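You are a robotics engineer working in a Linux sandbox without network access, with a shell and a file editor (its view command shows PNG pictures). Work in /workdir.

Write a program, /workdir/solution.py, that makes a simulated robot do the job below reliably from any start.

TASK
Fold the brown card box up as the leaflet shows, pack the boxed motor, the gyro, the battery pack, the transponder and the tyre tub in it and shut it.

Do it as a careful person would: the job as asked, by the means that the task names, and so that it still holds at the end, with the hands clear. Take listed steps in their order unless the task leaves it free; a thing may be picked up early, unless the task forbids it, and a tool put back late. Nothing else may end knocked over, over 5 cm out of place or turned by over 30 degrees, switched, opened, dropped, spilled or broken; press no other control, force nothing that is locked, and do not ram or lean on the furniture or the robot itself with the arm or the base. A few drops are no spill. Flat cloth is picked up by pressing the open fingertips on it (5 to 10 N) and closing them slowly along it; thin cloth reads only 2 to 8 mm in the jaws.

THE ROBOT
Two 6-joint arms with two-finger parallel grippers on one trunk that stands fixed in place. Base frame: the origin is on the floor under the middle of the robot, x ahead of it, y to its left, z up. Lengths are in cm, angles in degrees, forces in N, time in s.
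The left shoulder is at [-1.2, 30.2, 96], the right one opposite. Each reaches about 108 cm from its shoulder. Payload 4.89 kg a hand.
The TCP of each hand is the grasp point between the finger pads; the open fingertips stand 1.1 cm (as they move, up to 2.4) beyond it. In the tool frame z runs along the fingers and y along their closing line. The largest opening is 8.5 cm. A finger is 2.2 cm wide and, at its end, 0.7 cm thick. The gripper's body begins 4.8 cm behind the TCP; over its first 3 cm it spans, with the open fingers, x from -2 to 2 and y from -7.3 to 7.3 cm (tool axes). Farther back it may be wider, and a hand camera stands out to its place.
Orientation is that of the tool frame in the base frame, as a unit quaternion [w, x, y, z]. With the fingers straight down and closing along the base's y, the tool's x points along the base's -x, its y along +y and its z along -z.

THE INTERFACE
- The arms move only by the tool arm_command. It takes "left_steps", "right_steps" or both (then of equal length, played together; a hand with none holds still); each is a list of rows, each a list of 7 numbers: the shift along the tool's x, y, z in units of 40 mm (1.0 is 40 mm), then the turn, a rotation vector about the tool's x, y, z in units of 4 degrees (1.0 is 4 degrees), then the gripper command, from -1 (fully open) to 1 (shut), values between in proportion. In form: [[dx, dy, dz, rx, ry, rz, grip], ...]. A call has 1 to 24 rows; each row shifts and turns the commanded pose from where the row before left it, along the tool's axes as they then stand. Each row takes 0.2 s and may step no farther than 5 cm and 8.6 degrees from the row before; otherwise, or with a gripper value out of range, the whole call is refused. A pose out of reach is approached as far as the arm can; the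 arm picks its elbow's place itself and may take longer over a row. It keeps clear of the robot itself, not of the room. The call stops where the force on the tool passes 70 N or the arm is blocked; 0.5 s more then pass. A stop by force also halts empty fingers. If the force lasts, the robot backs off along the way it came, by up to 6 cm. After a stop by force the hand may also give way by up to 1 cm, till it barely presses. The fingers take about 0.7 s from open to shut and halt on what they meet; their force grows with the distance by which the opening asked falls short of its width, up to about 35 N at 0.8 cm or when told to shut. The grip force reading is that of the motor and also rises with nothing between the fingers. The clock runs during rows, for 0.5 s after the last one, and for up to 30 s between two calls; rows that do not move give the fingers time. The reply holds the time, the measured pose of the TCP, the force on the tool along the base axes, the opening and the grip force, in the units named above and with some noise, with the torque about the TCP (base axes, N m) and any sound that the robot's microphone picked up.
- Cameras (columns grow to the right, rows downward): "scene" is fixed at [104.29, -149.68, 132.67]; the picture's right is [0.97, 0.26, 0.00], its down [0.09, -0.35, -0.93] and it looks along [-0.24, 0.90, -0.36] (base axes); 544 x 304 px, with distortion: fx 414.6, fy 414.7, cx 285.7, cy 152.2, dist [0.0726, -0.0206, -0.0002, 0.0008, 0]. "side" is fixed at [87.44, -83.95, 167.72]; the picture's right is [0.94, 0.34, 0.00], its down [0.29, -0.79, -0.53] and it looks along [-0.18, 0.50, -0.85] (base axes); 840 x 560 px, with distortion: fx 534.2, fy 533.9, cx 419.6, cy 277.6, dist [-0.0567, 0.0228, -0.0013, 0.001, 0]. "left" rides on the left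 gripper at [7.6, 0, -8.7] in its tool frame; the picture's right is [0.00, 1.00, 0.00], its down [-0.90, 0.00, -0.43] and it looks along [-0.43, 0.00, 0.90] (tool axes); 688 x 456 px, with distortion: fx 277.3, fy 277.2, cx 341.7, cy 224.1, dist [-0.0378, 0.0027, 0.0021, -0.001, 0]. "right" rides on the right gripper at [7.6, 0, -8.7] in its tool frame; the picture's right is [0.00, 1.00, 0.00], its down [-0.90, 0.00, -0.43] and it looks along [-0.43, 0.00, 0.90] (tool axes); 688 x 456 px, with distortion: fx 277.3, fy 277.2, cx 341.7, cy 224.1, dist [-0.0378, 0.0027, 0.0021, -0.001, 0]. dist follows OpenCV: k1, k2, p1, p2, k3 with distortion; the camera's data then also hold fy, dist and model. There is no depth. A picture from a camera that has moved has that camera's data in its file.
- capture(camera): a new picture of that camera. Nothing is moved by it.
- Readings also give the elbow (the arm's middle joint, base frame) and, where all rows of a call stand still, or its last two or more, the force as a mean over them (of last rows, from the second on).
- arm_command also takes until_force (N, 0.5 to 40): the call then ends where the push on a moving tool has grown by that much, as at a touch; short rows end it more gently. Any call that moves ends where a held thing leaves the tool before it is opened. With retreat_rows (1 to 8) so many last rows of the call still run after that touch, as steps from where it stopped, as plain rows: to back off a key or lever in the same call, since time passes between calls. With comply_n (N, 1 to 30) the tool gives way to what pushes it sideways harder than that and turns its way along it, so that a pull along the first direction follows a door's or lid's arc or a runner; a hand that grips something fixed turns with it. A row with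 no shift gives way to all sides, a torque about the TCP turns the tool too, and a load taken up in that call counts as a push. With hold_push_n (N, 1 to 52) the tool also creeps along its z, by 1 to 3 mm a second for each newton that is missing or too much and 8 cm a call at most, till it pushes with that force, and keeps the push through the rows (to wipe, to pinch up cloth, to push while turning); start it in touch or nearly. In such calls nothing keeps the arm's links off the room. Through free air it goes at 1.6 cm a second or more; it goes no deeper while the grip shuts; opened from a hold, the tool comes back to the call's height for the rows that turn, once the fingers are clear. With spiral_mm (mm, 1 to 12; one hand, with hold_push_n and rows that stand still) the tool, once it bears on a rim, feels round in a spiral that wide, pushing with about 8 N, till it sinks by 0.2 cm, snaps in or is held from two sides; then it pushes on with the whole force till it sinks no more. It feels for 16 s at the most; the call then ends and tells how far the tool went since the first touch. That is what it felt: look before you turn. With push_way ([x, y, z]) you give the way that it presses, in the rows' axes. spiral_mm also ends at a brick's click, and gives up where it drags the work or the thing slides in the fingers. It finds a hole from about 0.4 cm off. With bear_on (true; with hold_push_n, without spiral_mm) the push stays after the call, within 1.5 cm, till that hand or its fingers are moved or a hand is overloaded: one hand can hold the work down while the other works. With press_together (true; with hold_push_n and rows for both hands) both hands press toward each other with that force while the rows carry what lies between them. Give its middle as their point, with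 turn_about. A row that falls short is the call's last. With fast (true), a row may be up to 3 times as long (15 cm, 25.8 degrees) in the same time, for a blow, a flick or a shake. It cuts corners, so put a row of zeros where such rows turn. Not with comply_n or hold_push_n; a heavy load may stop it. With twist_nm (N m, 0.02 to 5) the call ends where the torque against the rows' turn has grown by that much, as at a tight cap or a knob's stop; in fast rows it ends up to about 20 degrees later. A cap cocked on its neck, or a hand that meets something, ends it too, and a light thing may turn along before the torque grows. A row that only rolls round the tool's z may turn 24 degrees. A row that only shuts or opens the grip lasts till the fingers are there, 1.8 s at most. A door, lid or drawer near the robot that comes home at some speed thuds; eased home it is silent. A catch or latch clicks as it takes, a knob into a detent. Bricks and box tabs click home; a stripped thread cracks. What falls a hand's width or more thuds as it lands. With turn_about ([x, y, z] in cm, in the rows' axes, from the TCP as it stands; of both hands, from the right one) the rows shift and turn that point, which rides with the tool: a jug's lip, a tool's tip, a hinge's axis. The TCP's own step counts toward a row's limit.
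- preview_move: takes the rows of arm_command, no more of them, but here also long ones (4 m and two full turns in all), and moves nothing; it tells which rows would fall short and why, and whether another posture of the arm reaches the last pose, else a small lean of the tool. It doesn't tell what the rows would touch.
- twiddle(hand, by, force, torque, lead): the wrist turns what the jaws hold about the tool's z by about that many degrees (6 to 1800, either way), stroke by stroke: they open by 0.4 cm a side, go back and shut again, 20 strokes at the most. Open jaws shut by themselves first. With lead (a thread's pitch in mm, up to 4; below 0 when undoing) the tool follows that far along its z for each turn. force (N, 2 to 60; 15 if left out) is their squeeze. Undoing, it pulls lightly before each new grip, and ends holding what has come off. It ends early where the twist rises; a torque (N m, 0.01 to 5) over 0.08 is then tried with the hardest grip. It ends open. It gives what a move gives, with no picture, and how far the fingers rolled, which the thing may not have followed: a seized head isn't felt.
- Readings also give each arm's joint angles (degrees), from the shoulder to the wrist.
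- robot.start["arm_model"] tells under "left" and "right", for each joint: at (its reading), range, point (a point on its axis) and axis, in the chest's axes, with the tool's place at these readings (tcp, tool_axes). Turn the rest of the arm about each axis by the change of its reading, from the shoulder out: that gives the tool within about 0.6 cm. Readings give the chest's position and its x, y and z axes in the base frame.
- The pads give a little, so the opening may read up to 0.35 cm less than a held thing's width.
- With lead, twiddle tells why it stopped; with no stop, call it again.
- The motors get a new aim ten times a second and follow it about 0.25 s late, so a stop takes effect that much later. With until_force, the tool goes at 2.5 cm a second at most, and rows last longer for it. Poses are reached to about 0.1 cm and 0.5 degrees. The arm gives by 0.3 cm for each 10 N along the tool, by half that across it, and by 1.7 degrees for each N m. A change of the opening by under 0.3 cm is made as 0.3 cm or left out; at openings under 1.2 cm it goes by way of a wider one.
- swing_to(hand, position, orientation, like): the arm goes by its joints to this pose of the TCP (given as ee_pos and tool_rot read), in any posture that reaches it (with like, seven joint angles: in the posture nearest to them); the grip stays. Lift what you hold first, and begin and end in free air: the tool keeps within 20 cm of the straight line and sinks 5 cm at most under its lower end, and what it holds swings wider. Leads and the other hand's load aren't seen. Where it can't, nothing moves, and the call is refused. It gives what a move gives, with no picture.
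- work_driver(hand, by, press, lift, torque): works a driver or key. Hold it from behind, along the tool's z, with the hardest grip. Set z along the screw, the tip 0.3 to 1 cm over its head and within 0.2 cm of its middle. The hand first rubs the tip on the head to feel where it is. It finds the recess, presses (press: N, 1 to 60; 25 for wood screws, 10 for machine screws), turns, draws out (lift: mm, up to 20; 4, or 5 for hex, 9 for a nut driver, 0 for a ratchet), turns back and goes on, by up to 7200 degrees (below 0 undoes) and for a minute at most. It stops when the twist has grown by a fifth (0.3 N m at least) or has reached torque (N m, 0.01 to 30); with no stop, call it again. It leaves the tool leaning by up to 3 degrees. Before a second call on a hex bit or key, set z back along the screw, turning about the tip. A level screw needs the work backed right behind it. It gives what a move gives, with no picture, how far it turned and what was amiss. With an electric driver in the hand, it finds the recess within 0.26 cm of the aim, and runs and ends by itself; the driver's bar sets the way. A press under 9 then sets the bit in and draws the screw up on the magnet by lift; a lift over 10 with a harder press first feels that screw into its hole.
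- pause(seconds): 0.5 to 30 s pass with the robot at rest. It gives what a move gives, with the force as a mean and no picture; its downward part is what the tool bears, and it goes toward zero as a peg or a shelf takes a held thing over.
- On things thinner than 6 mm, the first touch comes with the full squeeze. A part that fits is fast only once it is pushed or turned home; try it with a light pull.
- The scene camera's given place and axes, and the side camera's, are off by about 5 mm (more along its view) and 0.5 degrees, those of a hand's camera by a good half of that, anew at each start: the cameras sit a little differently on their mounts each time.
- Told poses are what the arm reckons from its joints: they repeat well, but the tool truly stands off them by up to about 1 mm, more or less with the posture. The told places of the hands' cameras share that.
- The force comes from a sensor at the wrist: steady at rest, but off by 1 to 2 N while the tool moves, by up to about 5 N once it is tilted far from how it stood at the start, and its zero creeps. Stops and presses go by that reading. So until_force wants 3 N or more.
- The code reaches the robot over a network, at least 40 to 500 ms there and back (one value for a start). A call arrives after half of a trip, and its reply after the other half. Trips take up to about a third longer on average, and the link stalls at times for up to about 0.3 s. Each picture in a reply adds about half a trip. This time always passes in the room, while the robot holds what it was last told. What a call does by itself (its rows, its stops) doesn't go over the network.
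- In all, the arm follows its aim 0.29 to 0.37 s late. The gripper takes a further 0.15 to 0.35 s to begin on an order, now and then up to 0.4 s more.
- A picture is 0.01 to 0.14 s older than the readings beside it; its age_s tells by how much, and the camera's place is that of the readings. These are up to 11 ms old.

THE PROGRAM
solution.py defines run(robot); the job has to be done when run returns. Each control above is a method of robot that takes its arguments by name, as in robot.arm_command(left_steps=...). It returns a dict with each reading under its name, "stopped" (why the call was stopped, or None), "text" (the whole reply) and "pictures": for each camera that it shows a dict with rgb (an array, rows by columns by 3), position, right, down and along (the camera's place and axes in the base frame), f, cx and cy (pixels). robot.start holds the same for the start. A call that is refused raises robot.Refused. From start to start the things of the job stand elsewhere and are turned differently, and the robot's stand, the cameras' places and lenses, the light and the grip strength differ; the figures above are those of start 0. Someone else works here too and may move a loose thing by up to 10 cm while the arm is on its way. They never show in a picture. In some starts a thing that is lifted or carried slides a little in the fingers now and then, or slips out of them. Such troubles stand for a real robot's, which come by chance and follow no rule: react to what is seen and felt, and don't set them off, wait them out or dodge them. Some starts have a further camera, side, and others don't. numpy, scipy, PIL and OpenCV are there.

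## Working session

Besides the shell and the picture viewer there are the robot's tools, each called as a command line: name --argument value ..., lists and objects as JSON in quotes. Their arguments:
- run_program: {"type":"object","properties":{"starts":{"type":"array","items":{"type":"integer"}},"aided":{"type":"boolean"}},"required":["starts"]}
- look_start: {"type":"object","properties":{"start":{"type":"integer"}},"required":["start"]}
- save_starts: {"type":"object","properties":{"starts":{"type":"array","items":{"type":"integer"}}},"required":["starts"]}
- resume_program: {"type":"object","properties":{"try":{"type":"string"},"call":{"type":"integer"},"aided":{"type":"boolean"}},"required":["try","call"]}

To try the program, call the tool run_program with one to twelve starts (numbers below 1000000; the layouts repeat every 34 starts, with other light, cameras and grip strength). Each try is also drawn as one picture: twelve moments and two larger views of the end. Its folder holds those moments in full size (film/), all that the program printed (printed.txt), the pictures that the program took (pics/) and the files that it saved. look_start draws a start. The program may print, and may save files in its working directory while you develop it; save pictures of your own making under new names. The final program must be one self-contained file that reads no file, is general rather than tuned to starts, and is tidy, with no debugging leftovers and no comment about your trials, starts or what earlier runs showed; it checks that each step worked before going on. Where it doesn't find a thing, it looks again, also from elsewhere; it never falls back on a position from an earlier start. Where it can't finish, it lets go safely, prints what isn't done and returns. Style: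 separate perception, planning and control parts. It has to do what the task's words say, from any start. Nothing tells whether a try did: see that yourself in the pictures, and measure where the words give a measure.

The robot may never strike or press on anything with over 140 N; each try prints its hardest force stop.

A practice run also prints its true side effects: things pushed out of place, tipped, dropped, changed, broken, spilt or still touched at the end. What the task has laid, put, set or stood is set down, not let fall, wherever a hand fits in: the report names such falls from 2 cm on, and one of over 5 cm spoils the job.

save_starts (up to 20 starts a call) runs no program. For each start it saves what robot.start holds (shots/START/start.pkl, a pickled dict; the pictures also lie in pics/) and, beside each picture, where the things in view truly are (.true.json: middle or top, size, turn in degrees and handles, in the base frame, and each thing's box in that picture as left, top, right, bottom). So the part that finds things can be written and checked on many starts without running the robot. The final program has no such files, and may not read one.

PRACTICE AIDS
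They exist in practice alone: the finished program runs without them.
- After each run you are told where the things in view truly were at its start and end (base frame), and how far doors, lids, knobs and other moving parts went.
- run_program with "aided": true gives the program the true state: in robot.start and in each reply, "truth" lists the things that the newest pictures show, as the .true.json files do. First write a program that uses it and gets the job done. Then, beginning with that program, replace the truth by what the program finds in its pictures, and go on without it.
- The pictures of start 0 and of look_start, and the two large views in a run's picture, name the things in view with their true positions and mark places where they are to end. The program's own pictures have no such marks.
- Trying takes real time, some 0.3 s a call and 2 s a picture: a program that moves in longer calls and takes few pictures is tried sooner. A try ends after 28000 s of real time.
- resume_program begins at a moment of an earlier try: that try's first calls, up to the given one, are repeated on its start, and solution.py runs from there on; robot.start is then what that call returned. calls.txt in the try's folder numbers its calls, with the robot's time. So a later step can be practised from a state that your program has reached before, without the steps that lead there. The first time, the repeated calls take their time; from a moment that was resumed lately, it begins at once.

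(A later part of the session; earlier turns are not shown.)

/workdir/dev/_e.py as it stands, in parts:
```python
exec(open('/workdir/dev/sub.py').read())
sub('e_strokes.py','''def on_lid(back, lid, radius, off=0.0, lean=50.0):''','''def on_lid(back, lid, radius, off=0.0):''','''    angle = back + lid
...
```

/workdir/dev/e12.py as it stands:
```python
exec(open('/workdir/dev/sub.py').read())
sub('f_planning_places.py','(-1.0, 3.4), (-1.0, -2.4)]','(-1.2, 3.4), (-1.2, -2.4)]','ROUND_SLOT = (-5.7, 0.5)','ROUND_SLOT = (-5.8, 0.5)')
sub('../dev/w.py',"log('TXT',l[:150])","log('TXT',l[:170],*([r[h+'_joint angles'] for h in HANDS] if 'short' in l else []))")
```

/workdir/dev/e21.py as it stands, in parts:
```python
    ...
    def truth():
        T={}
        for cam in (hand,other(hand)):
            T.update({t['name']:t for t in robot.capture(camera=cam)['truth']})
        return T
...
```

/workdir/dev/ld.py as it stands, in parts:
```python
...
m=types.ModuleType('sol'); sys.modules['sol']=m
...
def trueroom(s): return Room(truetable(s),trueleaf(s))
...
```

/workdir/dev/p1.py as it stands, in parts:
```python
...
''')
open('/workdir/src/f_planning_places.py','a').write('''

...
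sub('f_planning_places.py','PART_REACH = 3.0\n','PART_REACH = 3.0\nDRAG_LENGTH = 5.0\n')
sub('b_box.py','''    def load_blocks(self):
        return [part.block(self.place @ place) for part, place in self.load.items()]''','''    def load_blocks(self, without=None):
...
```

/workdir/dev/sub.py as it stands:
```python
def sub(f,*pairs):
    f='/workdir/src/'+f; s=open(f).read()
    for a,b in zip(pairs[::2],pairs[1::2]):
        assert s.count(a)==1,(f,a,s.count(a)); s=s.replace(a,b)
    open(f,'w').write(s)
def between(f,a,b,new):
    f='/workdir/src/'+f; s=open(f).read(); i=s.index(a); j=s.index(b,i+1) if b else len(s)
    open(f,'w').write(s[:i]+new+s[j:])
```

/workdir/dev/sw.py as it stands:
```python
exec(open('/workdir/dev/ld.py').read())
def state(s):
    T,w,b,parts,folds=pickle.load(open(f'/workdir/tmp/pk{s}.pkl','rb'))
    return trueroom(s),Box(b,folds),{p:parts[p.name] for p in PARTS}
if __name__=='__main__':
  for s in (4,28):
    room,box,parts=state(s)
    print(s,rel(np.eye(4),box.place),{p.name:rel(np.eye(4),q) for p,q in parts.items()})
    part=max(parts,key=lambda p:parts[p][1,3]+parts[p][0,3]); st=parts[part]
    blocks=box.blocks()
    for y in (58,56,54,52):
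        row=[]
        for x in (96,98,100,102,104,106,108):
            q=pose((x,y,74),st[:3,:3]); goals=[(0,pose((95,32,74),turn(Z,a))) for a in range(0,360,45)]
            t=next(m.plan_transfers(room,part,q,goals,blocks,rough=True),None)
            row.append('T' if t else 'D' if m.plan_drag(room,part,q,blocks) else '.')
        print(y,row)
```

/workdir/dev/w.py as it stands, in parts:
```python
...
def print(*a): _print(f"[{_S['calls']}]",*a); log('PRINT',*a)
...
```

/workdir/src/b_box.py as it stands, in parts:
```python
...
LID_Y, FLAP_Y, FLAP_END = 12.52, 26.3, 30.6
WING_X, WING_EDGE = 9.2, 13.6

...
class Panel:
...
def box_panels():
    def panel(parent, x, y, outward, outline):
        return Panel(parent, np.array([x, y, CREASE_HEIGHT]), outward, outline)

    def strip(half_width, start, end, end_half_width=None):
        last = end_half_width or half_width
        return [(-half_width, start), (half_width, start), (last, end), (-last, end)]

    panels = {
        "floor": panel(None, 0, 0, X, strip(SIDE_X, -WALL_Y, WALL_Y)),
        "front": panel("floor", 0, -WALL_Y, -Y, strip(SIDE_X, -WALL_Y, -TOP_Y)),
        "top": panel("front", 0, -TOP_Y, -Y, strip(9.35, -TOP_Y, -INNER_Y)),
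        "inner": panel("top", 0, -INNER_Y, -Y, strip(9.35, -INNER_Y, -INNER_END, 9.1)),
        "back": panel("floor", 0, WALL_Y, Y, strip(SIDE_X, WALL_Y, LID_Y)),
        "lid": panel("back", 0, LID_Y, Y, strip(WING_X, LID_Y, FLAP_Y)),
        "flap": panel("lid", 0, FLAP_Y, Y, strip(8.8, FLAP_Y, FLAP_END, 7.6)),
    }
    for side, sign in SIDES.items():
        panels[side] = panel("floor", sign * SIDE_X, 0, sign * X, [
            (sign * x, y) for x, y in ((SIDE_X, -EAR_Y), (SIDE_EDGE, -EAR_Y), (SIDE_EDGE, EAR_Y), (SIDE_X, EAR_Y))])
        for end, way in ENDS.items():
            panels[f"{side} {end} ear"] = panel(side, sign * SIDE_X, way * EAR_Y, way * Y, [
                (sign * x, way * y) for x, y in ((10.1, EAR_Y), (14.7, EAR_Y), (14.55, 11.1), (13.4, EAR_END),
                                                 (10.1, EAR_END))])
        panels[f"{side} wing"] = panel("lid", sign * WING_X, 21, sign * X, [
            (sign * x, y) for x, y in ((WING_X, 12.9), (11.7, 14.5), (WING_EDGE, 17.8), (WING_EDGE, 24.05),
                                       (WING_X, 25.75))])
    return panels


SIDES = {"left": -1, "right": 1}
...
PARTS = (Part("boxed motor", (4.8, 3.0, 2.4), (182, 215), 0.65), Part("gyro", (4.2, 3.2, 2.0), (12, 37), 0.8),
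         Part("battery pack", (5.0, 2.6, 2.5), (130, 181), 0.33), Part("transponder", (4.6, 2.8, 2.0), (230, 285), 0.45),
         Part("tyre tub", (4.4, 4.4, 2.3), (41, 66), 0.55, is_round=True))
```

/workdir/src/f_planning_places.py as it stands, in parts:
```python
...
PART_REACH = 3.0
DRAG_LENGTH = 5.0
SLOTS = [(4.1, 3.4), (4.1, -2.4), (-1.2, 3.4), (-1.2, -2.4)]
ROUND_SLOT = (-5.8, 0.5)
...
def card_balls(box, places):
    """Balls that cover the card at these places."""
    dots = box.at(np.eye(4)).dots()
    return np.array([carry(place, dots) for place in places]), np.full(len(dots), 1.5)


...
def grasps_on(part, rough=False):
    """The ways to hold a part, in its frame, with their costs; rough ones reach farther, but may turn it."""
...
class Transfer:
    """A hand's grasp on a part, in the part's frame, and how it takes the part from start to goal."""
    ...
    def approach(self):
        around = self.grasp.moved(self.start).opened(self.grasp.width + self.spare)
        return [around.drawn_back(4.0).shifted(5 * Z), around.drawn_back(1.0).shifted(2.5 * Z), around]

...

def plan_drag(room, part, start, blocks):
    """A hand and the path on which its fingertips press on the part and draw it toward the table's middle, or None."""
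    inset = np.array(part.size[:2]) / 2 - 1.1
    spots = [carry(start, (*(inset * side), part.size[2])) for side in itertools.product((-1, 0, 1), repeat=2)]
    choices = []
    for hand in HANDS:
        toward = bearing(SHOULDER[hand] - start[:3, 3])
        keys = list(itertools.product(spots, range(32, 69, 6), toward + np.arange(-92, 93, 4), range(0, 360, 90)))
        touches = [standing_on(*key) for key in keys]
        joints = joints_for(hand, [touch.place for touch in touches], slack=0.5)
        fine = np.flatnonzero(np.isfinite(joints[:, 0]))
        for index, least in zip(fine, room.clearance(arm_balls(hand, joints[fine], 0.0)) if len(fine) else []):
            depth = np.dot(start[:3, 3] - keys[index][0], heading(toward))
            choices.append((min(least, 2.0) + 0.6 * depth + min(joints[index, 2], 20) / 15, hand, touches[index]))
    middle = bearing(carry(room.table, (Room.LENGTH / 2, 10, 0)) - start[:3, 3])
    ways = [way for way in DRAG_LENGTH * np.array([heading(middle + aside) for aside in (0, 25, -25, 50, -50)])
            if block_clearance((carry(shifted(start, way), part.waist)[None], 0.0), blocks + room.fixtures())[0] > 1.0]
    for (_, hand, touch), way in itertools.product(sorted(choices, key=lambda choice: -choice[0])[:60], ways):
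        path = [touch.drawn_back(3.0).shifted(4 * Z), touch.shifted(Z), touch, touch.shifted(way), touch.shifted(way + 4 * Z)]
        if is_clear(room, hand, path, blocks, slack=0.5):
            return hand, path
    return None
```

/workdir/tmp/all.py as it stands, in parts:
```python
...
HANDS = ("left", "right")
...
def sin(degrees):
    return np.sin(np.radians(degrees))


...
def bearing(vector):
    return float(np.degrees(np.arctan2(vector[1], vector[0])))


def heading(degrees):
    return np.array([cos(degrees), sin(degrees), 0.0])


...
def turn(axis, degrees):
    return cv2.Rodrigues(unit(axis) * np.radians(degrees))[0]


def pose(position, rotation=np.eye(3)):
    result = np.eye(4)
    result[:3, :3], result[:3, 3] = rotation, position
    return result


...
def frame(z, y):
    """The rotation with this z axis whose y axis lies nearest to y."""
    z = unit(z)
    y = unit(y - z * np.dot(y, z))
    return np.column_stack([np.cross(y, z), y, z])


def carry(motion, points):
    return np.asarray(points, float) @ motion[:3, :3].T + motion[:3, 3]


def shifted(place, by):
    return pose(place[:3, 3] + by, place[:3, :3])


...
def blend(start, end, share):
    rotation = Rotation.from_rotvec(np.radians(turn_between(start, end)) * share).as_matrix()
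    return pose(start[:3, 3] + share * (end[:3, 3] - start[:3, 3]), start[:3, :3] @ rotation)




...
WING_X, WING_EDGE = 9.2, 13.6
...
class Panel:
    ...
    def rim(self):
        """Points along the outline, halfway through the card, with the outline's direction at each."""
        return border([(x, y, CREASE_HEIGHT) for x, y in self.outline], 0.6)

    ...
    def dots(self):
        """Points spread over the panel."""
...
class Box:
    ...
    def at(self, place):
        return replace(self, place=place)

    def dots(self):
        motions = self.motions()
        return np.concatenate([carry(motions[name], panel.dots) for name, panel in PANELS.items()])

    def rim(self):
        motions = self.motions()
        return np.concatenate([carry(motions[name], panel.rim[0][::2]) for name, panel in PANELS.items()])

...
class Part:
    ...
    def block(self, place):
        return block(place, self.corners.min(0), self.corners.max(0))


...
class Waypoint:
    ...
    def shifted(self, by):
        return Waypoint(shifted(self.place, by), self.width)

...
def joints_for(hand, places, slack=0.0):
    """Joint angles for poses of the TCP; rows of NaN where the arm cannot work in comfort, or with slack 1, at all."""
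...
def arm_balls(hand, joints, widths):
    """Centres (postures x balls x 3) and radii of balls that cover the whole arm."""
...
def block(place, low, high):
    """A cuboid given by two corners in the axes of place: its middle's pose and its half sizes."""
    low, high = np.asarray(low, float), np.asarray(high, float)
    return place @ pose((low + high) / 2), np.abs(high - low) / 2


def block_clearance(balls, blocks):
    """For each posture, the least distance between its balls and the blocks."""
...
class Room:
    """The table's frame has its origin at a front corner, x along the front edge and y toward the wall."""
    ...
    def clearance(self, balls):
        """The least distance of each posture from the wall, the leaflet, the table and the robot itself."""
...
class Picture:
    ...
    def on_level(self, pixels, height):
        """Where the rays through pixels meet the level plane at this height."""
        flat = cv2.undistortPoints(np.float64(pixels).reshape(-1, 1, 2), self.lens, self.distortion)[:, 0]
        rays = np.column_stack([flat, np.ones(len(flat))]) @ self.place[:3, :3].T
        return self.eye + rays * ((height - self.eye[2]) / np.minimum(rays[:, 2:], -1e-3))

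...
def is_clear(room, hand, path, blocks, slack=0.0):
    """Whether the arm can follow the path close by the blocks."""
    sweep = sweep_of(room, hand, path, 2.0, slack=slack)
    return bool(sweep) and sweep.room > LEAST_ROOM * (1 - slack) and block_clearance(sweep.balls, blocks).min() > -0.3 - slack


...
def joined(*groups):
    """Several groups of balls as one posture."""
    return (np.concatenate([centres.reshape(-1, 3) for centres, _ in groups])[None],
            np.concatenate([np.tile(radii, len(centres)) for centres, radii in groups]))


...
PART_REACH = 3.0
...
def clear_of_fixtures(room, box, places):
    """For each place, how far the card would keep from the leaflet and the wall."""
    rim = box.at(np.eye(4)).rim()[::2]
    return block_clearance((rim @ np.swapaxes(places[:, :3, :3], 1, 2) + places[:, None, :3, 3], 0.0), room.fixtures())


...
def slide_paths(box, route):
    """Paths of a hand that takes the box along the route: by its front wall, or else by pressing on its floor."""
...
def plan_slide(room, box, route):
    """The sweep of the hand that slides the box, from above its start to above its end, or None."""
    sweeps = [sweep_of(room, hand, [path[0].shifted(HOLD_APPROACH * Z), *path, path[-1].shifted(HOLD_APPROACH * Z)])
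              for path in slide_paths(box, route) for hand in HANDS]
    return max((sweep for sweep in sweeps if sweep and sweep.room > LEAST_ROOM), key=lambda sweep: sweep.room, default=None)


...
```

```bash
cd /workdir/dev; cat > sw2.py <<'P'
exec(open('/workdir/dev/sw.py').read().split("if __name__")[0])
def sweeps(room, box, start, others):
    home = bearing(carry(room.table, (Room.LENGTH / 2, 10, 0)) - start[:3, 3])
    out=[]; why=Counter()
    for sign, aside, roll, pitch, reach in itertools.product((-1, 1), range(-40, 41, 10), (15, 25, 35), (6, 12), (20.5, 23.5)):
        push = heading(home + aside)
        tilt = frame(Z, np.cross(Z, sign * push)) @ turn(Y, sign * roll) @ turn(X, -pitch)
        behind = pose(start[:3, 3] - (PART_REACH + 1.5) * push + 0.6 * Z - tilt @ (sign * WING_X, reach, 0), tilt)
        swept = shifted(behind, 11 * heading(home + aside - np.clip(aside, -15, 15)))
        places=np.array([shifted(behind,5*Z),behind,swept,shifted(swept,5*Z)])
        c=clear_of_fixtures(room,box,places).min()
        if c<0.8: why['fix']+=1; continue
        sl=plan_slide(room,box,places)
        if not sl: why['arm']+=1; continue
        o=block_clearance((np.array([box.at(p).dots() for p in places]),0.0),others).min()
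        out.append((sign,aside,roll,pitch,reach,round(c,1),round(sl.room,1),round(o,1),round(box.at(behind).rim()[:,2].min()-74,1)))
    print(home,why); return out
for s in (4,28):
    room,box,parts=state(s)
    part=max(parts,key=lambda p:parts[p][1,3]+parts[p][0,3]); st=parts[part]
    for o in sweeps(room,box,st,[p.block(q) for p,q in parts.items() if p!=part]): print(*o)
P
time python sw2.py
```

```text
-140.8726282810668 Counter({'fix': 209, 'arm': 7})
-141.0795889578385 Counter({'fix': 198, 'arm': 18})
real	0m1.038s
user	0m0.943s
sys	0m0.064s
```

```bash
cd /workdir/dev; python - <<'P'
s=open('sw2.py').read()
s=s.replace("range(-40, 41, 10)","range(-90, 91, 10)").replace("heading(home + aside - np.clip(aside, -15, 15))","heading(home + aside - np.clip(aside, -20, 20))")
open('sw2.py','w').write(s)
P
time python sw2.py
```

```text
-140.8726282810668 Counter({'fix': 402, 'arm': 48})
-1 -80 25 6 23.5 2.5 1.4 4.4 0.6
-1 -80 25 12 23.5 2.2 2.5 6.6 0.3
-1 -70 35 6 23.5 4.6 1.5 3.2 0.6
-1 -60 35 6 20.5 2.5 2.9 1.1 0.3
-1 -60 35 6 23.5 5.3 5.2 1.0 0.6
-1 -60 35 12 23.5 5.1 2.9 3.5 0.4
-141.0795889578385 Counter({'fix': 390, 'arm': 57})
-1 -80 25 6 23.5 2.7 2.3 3.3 0.6
-1 -80 25 12 20.5 2.3 1.8 5.3 -0.2
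-1 -80 25 12 23.5 2.4 2.8 5.3 0.3
-1 -70 25 6 23.5 4.8 5.7 1.9 0.6
-1 -70 35 6 23.5 4.1 2.5 2.4 0.6
-1 -60 35 6 20.5 3.7 3.9 0.3 0.3
-1 -60 35 6 23.5 5.7 6.3 0.3 0.6
-1 -60 35 12 20.5 3.7 1.7 2.7 -0.1
-1 -60 35 12 23.5 5.4 3.9 2.7 0.4
real	0m1.686s
user	0m1.637s
sys	0m0.048s
```

```bash
cd /workdir/dev; python - <<'P'
s=open('sw2.py').read()
s=s.replace("range(-90, 91, 10)","range(-60, 61, 5)").replace("(15, 25, 35), (6, 12), (20.5, 23.5)","(35,45,55), (8, 16), (20.5, 23.5)")
open('sw2.py','w').write(s)
P
time python sw2.py
```

```text
-140.8726282810668 Counter({'fix': 543, 'arm': 42})
-1 -60 35 8 20.5 2.5 2.2 1.9 0.2
-1 -60 35 8 23.5 5.2 4.5 1.8 0.5
-1 -60 35 16 23.5 5.0 1.4 5.2 0.3
-1 -60 45 8 23.5 4.9 1.6 1.8 0.5
-1 -55 45 8 23.5 4.6 3.0 1.1 0.5
-1 -50 45 8 20.5 1.2 1.8 1.0 0.2
-1 -50 45 8 23.5 4.1 4.3 1.0 0.5
-1 -50 45 16 23.5 3.8 0.7 3.6 0.3
-1 -50 55 8 23.5 3.9 2.0 0.5 0.5
-1 -45 45 16 23.5 3.3 1.9 3.4 0.3
-1 -45 55 8 23.5 3.5 3.6 0.5 0.5
-1 -40 55 8 23.5 3.1 5.0 1.9 0.5
-1 -40 55 16 23.5 2.8 1.3 2.4 0.4
-1 -35 55 16 23.5 1.9 2.7 3.0 0.4
-1 -30 55 16 23.5 1.0 4.1 2.1 0.4
-141.0795889578385 Counter({'fix': 524, 'arm': 49})
-1 -60 35 8 20.5 3.7 3.2 1.0 0.2
-1 -60 35 8 23.5 5.7 5.5 1.0 0.5
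-1 -60 35 16 23.5 5.2 2.4 4.4 0.3
-1 -60 45 8 23.5 4.9 2.7 0.9 0.5
-1 -55 35 8 23.5 6.0 6.6 0.7 0.5
-1 -55 35 16 23.5 5.8 3.2 3.4 0.3
-1 -55 45 8 20.5 3.0 1.7 0.3 0.2
-1 -55 45 8 23.5 5.5 4.1 0.3 0.5
-1 -55 55 8 23.5 4.8 1.4 0.0 0.5
-1 -50 45 8 20.5 2.4 2.8 0.5 0.2
-1 -50 45 8 23.5 5.3 5.4 0.5 0.5
-1 -50 45 16 23.5 5.0 1.8 2.5 0.3
-1 -50 55 8 23.5 5.1 3.1 0.0 0.5
-1 -45 45 8 20.5 1.9 3.9 1.4 0.2
-1 -45 45 8 23.5 4.8 6.6 1.2 0.5
-1 -45 45 16 23.5 4.5 3.0 2.5 0.3
-1 -45 55 8 20.5 1.8 2.0 1.1 0.3
-1 -45 55 8 23.5 4.7 4.7 0.5 0.5
-1 -45 55 16 23.5 4.4 0.8 1.5 0.4
-1 -40 45 16 20.5 1.2 1.5 2.9 -0.3
-1 -40 45 16 23.5 4.0 4.1 3.0 0.3
-1 -40 55 8 20.5 1.4 3.4 1.6 0.3
-1 -40 55 8 23.5 4.3 6.1 1.1 0.5
-1 -40 55 16 23.5 4.0 2.4 1.9 0.4
-1 -35 55 8 23.5 3.5 7.4 0.6 0.5
-1 -35 55 16 23.5 3.1 3.8 2.7 0.4
-1 -30 55 16 23.5 2.2 5.2 1.2 0.4
real	0m2.796s
user	0m2.748s
sys	0m0.048s
```

```bash
cd /workdir/dev; python - <<'P'
exec(open('/workdir/dev/sub.py').read())
sub('f_planning_places.py',"DRAG_LENGTH = 5.0\n","DRAG_LENGTH, SWEEP_LENGTH, SWEEP_HEIGHT = 5.0, 13.0, 5.5\n")
sub('f_planning_places.py','''def plan_drag(room, part, start, blocks):
''','''def homeward(room, place):
    """The bearing from a place to the front half of the table's middle."""
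    return bearing(carry(room.table, (Room.LENGTH / 2, 10, 0)) - place[:3, 3])


def plan_drag(room, part, start, blocks):
''')
sub('f_planning_places.py','''    middle = bearing(carry(room.table, (Room.LENGTH / 2, 10, 0)) - start[:3, 3])
    ways = [way for way in DRAG_LENGTH * np.array([heading(middle + aside) for aside in (0, 25, -25, 50, -50)])
''','''    ways = [way for way in DRAG_LENGTH * np.array([heading(homeward(room, start) + aside) for aside in (0, 25, -25, 50, -50)])
''')
s=open('/workdir/src/f_planning_places.py').read()
s+='''

def is_in_reach(room, part, place):
    """Whether a hand could take the part or draw it nearer, if it lay alone and a little farther off."""
    place = shifted(place, -0.6 * heading(homeward(room, place)))
    takes = (Transfer(part, hand, grasp, 1.4, place, place) for _, grasp in grasps_on(part, rough=True) for hand in HANDS)
    return any(is_clear(room, take.hand, take.approach(), []) for take in takes) or bool(plan_drag(room, part, place, []))


def airway(start, end, bulge):
    return [shifted(blend(start, end, share), sin(180 * share) * bulge) for share in np.linspace(0, 1, 9)]


def plan_sweeping(room, box, start, blocks):
    """How a hand lifts the empty box, tilts it, sweeps a far part nearer with one wing and sets it back; or None."""
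    raised = shifted(box.place, SWEEP_HEIGHT * Z)
    for aside, sign, roll, pitch, bulge in itertools.product(
            sorted(range(-70, 71, 5), key=abs), SIDES.values(), (35, 45, 55), (16, 8), np.outer((-6, -12, -18), room.table[:3, 1])):
        push = heading(homeward(room, start) + aside)
        tilt = frame(Z, np.cross(Z, sign * push)) @ turn(Y, sign * roll) @ turn(X, -pitch)
        behind = pose(start[:3, 3] - (PART_REACH + 2.5) * push + 0.8 * Z - tilt @ (sign * WING_X, WING_MIDDLE + 1.5, 0), tilt)
        swept = shifted(behind, SWEEP_LENGTH * turn(Z, -np.clip(aside, -10, 10)) @ push)
        flight = np.array([*airway(raised, shifted(behind, SWEEP_HEIGHT * Z), bulge), behind, blend(behind, swept, 0.5), swept,
                           *airway(shifted(swept, SWEEP_HEIGHT * Z), raised, bulge)])
        if clear_of_fixtures(room, box, flight).min() > 1.8 and block_clearance(card_balls(box, flight), blocks).min() > -0.5:
            slide = plan_slide(room, box, [box.place, *flight, box.place])
            if slide and slide.room > 1.5:
                return replace(slide, balls=joined(slide.balls, card_balls(box, flight)))
    return None
'''
open('/workdir/src/f_planning_places.py','w').write(s)
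sub('b_box.py',"WING_X, WING_EDGE = 9.2, 13.6","WING_X, WING_EDGE, WING_MIDDLE = 9.2, 13.6, 21.0")
sub('b_box.py','panel("lid", sign * WING_X, 21, sign * X','panel("lid", sign * WING_X, WING_MIDDLE, sign * X')
P
cat > sw3.py <<'P'
exec(open('/workdir/dev/sw.py').read().split("if __name__")[0])
for s in (4,28):
    room,box,parts=state(s)
    part=max(parts,key=lambda p:parts[p][1,3]+parts[p][0,3]); st=parts[part]
    t=time.time(); sl=m.plan_sweeping(room,box,st,[p.block(q) for p,q in parts.items() if p!=part])
    print(s,sl and (sl.hand,sl.room),time.time()-t)
    if sl:
        for p in sl.path: print(p.place[:3,3],p.place[:3,2],joints_for(sl.hand,[p.place])[0].round())
for s in range(34):
    t=truth(s); room=trueroom(s); t0=time.time()
    print(s,[p.name for p in PARTS if not m.is_in_reach(room,p,pose([*t[p.name]['centre'][:2],74],turn(Z,t[p.name]['yaw'])))],round(time.time()-t0,1),end='; ')
P
time python sw3.py
```

```text
4 None 3.092731475830078
28 None 2.208486318588257
0 [] 0.1; 1 [] 0.1; 2 [] 0.1; 3 [] 0.1; 4 ['battery pack'] 2.8; 5 [] 0.1; 6 [] 2.2; 7 [] 0.1; 8 [] 0.1; 9 [] 0.1; 10 [] 0.1; 11 [] 1.8; 12 [] 0.1; 13 [] 0.1; 14 [] 0.1; 15 [] 0.1; 16 [] 0.1; 17 [] 0.1; 18 [] 0.1; 19 [] 0.1; 20 [] 1.7; 21 [] 0.1; 22 [] 0.1; 23 [] 0.1; 24 [] 0.1; 25 [] 0.1; 26 ['battery pack'] 2.2; 27 [] 0.1; 28 ['gyro'] 2.2; 29 [] 0.2; 30 [] 0.1; 31 [] 0.1; 32 [] 0.1; 33 [] 0.1; 
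real	0m21.548s
user	0m21.342s
sys	0m0.184s
```

```bash
cd /workdir/dev; cat > sw4.py <<'P'
exec(open('/workdir/dev/sw.py').read().split("if __name__")[0])
from sol import *
for s in (4,28):
    room,box,parts=state(s)
    part=max(parts,key=lambda p:parts[p][1,3]+parts[p][0,3]); start=parts[part]; blocks=[p.block(q) for p,q in parts.items() if p!=part]
    raised = shifted(box.place, SWEEP_HEIGHT * Z)
    for aside, sign, roll, pitch, bulge in itertools.product((-40,-50), (-1,), (45, 55), (16, 8), (-6,-12,-18,-24)):
        push = heading(homeward(room, start) + aside)
        tilt = frame(Z, np.cross(Z, sign * push)) @ turn(Y, sign * roll) @ turn(X, -pitch)
        behind = pose(start[:3, 3] - (PART_REACH + 2.5) * push + 0.8 * Z - tilt @ (sign * WING_X, WING_MIDDLE + 1.5, 0), tilt)
        swept = shifted(behind, SWEEP_LENGTH * turn(Z, -np.clip(aside, -10, 10)) @ push)
        b=bulge*room.table[:3,1]
        flight = np.array([*airway(raised, shifted(behind, SWEEP_HEIGHT * Z), b), behind, blend(behind, swept, 0.5), swept,
                           *airway(shifted(swept, SWEEP_HEIGHT * Z), raised, b)])
        c=clear_of_fixtures(room, box, flight); o=block_clearance(card_balls(box, flight), blocks)
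        r=[]
        for path in slide_paths(box,flight):
            q=joints_for('left',[p.place for p in path]); bad=np.isnan(q[:,0]); q[bad]=0
            cl=room.clearance(arm_balls('left',q,3.)); cl[bad]=99
            r.append((np.flatnonzero(bad).tolist(),round(cl.min(),1),int(cl.argmin())))
        print(s,aside,roll,pitch,bulge,'fix',round(c.min(),1),c.argmin(),'parts',round(o.min(),1),o.argmin(),*r)
P
python sw4.py | sed 's/np.float64//g' | cut -c1-170 | awk 'NR<=32'
```

```text
4 -40 45 16 -6 fix 0.0 5 parts 2.0 10 ([8, 9, 10, 11, 12], (9.8), 7) ([8], (2.2), 9)
4 -40 45 16 -12 fix 0.0 13 parts 2.0 10 ([8, 9, 10, 11, 12], (10.0), 0) ([8], (2.2), 9)
4 -40 45 16 -18 fix 0.0 13 parts 2.0 10 ([8, 9, 10, 11, 12], (10.0), 0) ([8], (2.2), 9)
4 -40 45 16 -24 fix 1.9 8 parts 2.0 6 ([8, 9, 10, 11, 12], (10.0), 0) ([8], (2.2), 9)
4 -40 45 8 -6 fix 0.0 6 parts -0.4 10 ([8, 9, 10, 11, 12], (10.0), 0) ([8, 9], (6.6), 10)
4 -40 45 8 -12 fix 0.0 13 parts -0.4 10 ([8, 9, 10, 11, 12], (10.0), 0) ([8, 9], (6.6), 10)
4 -40 45 8 -18 fix 0.9 13 parts -0.4 10 ([8, 9, 10, 11, 12], (10.0), 0) ([8, 9], (6.6), 10)
4 -40 45 8 -24 fix 2.2 9 parts -0.4 10 ([7, 8, 9, 10, 11, 12], (10.0), 0) ([7, 8, 9], (6.6), 10)
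4 -40 55 16 -6 fix 0.0 5 parts 1.3 10 ([8, 9, 10, 11, 12], (8.9), 7) ([], (0.5), 9)
4 -40 55 16 -12 fix 0.0 13 parts 1.3 10 ([8, 9, 10, 11, 12], (10.0), 0) ([], (0.5), 9)
4 -40 55 16 -18 fix 0.0 13 parts 1.3 10 ([8, 9, 10, 11, 12], (10.0), 0) ([], (0.5), 9)
4 -40 55 16 -24 fix 1.9 8 parts 1.3 6 ([8, 9, 10, 11, 12], (10.0), 0) ([], (0.5), 9)
4 -40 55 8 -6 fix 0.0 6 parts -0.9 10 ([8, 9, 10, 11, 12], (10.0), 0) ([], (4.2), 9)
4 -40 55 8 -12 fix 0.0 13 parts -0.9 10 ([8, 9, 10, 11, 12], (10.0), 0) ([], (4.2), 9)
4 -40 55 8 -18 fix 0.7 13 parts -0.9 10 ([8, 9, 10, 11, 12], (10.0), 0) ([], (4.2), 9)
4 -40 55 8 -24 fix 2.2 8 parts -0.9 10 ([8, 9, 10, 11, 12], (10.0), 0) ([], (4.2), 9)
4 -50 45 16 -6 fix 0.0 5 parts 2.1 9 ([7, 13], (0.1), 9) ([], (0.1), 9)
4 -50 45 16 -12 fix 0.0 13 parts 2.1 9 ([7, 13], (0.1), 9) ([], (0.1), 9)
4 -50 45 16 -18 fix 0.0 13 parts 2.1 9 ([7, 13], (0.1), 9) ([], (0.1), 9)
4 -50 45 16 -24 fix 0.2 13 parts 2.1 9 ([7, 13], (0.1), 9) ([], (0.1), 9)
4 -50 45 8 -6 fix 0.0 6 parts -0.2 9 ([7, 13], (3.6), 11) ([], (3.6), 11)
4 -50 45 8 -12 fix 0.0 13 parts -0.2 9 ([7, 13], (3.6), 11) ([], (3.6), 11)
4 -50 45 8 -18 fix 0.0 13 parts -0.2 9 ([], (3.6), 11) ([], (3.6), 11)
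4 -50 45 8 -24 fix 1.0 13 parts -0.2 9 ([], (3.6), 11) ([], (3.6), 11)
4 -50 55 16 -6 fix 0.0 5 parts 1.4 9 ([7, 13], (-2.4), 9) ([], (-2.4), 9)
4 -50 55 16 -12 fix 0.0 13 parts 1.4 9 ([7, 13], (-2.4), 9) ([], (-2.4), 9)
4 -50 55 16 -18 fix 0.0 13 parts 1.4 9 ([7, 13], (-2.4), 9) ([], (-2.4), 9)
4 -50 55 16 -24 fix 0.0 13 parts 1.4 9 ([7], (-2.4), 9) ([], (-2.4), 9)
4 -50 55 8 -6 fix 0.0 6 parts -0.8 9 ([7, 13], (1.3), 11) ([], (1.3), 11)
4 -50 55 8 -12 fix 0.0 13 parts -0.8 9 ([], (1.3), 11) ([], (1.3), 11)
4 -50 55 8 -18 fix 0.0 13 parts -0.8 9 ([], (1.3), 11) ([], (1.3), 11)
4 -50 55 8 -24 fix 0.7 13 parts -0.8 9 ([], (1.3), 11) ([], (1.3), 11)
```

```bash
cd /workdir; ls; ls dev; wc -l src/*.py
```

```text
dev
pics
runs
shots
solution.py
src
start0
tmp
_e.py
_res.py
_t.py
a.py
b.py
both.sh
dbg.py
dbg11.py
dbg28.py
e1.py
e10.py
e11.py
e12.py
e13.py
e14.py
e15.py
e16.py
e17.py
e2.py
e20.py
e21.py
e3.py
e4.py
e5.py
e6.py
e7.py
e8.py
e9.py
edges.py
ef.py
fake.py
far.py
far2.py
feas.py
hs.py
jj.py
layouts.py
ld.py
lg.sh
mk.sh
p1.py
p2.py
pc.py
pd.py
pe.py
pf.py
pq.py
pqr.py
res.py
rs.sh
scan.py
sh.py
solution_086.py
sub.py
sw.py
sw2.py
sw3.py
sw4.py
tl.py
vis.py
w.py
xlib.py
   118 src/a_geometry.py
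   177 src/b_box.py
   221 src/c_arm.py
   472 src/d_perception.py
   288 src/e_strokes.py
   267 src/f_planning.py
   315 src/f_planning_places.py
   349 src/g_control.py
   353 src/h_job.py
  2560 total
```

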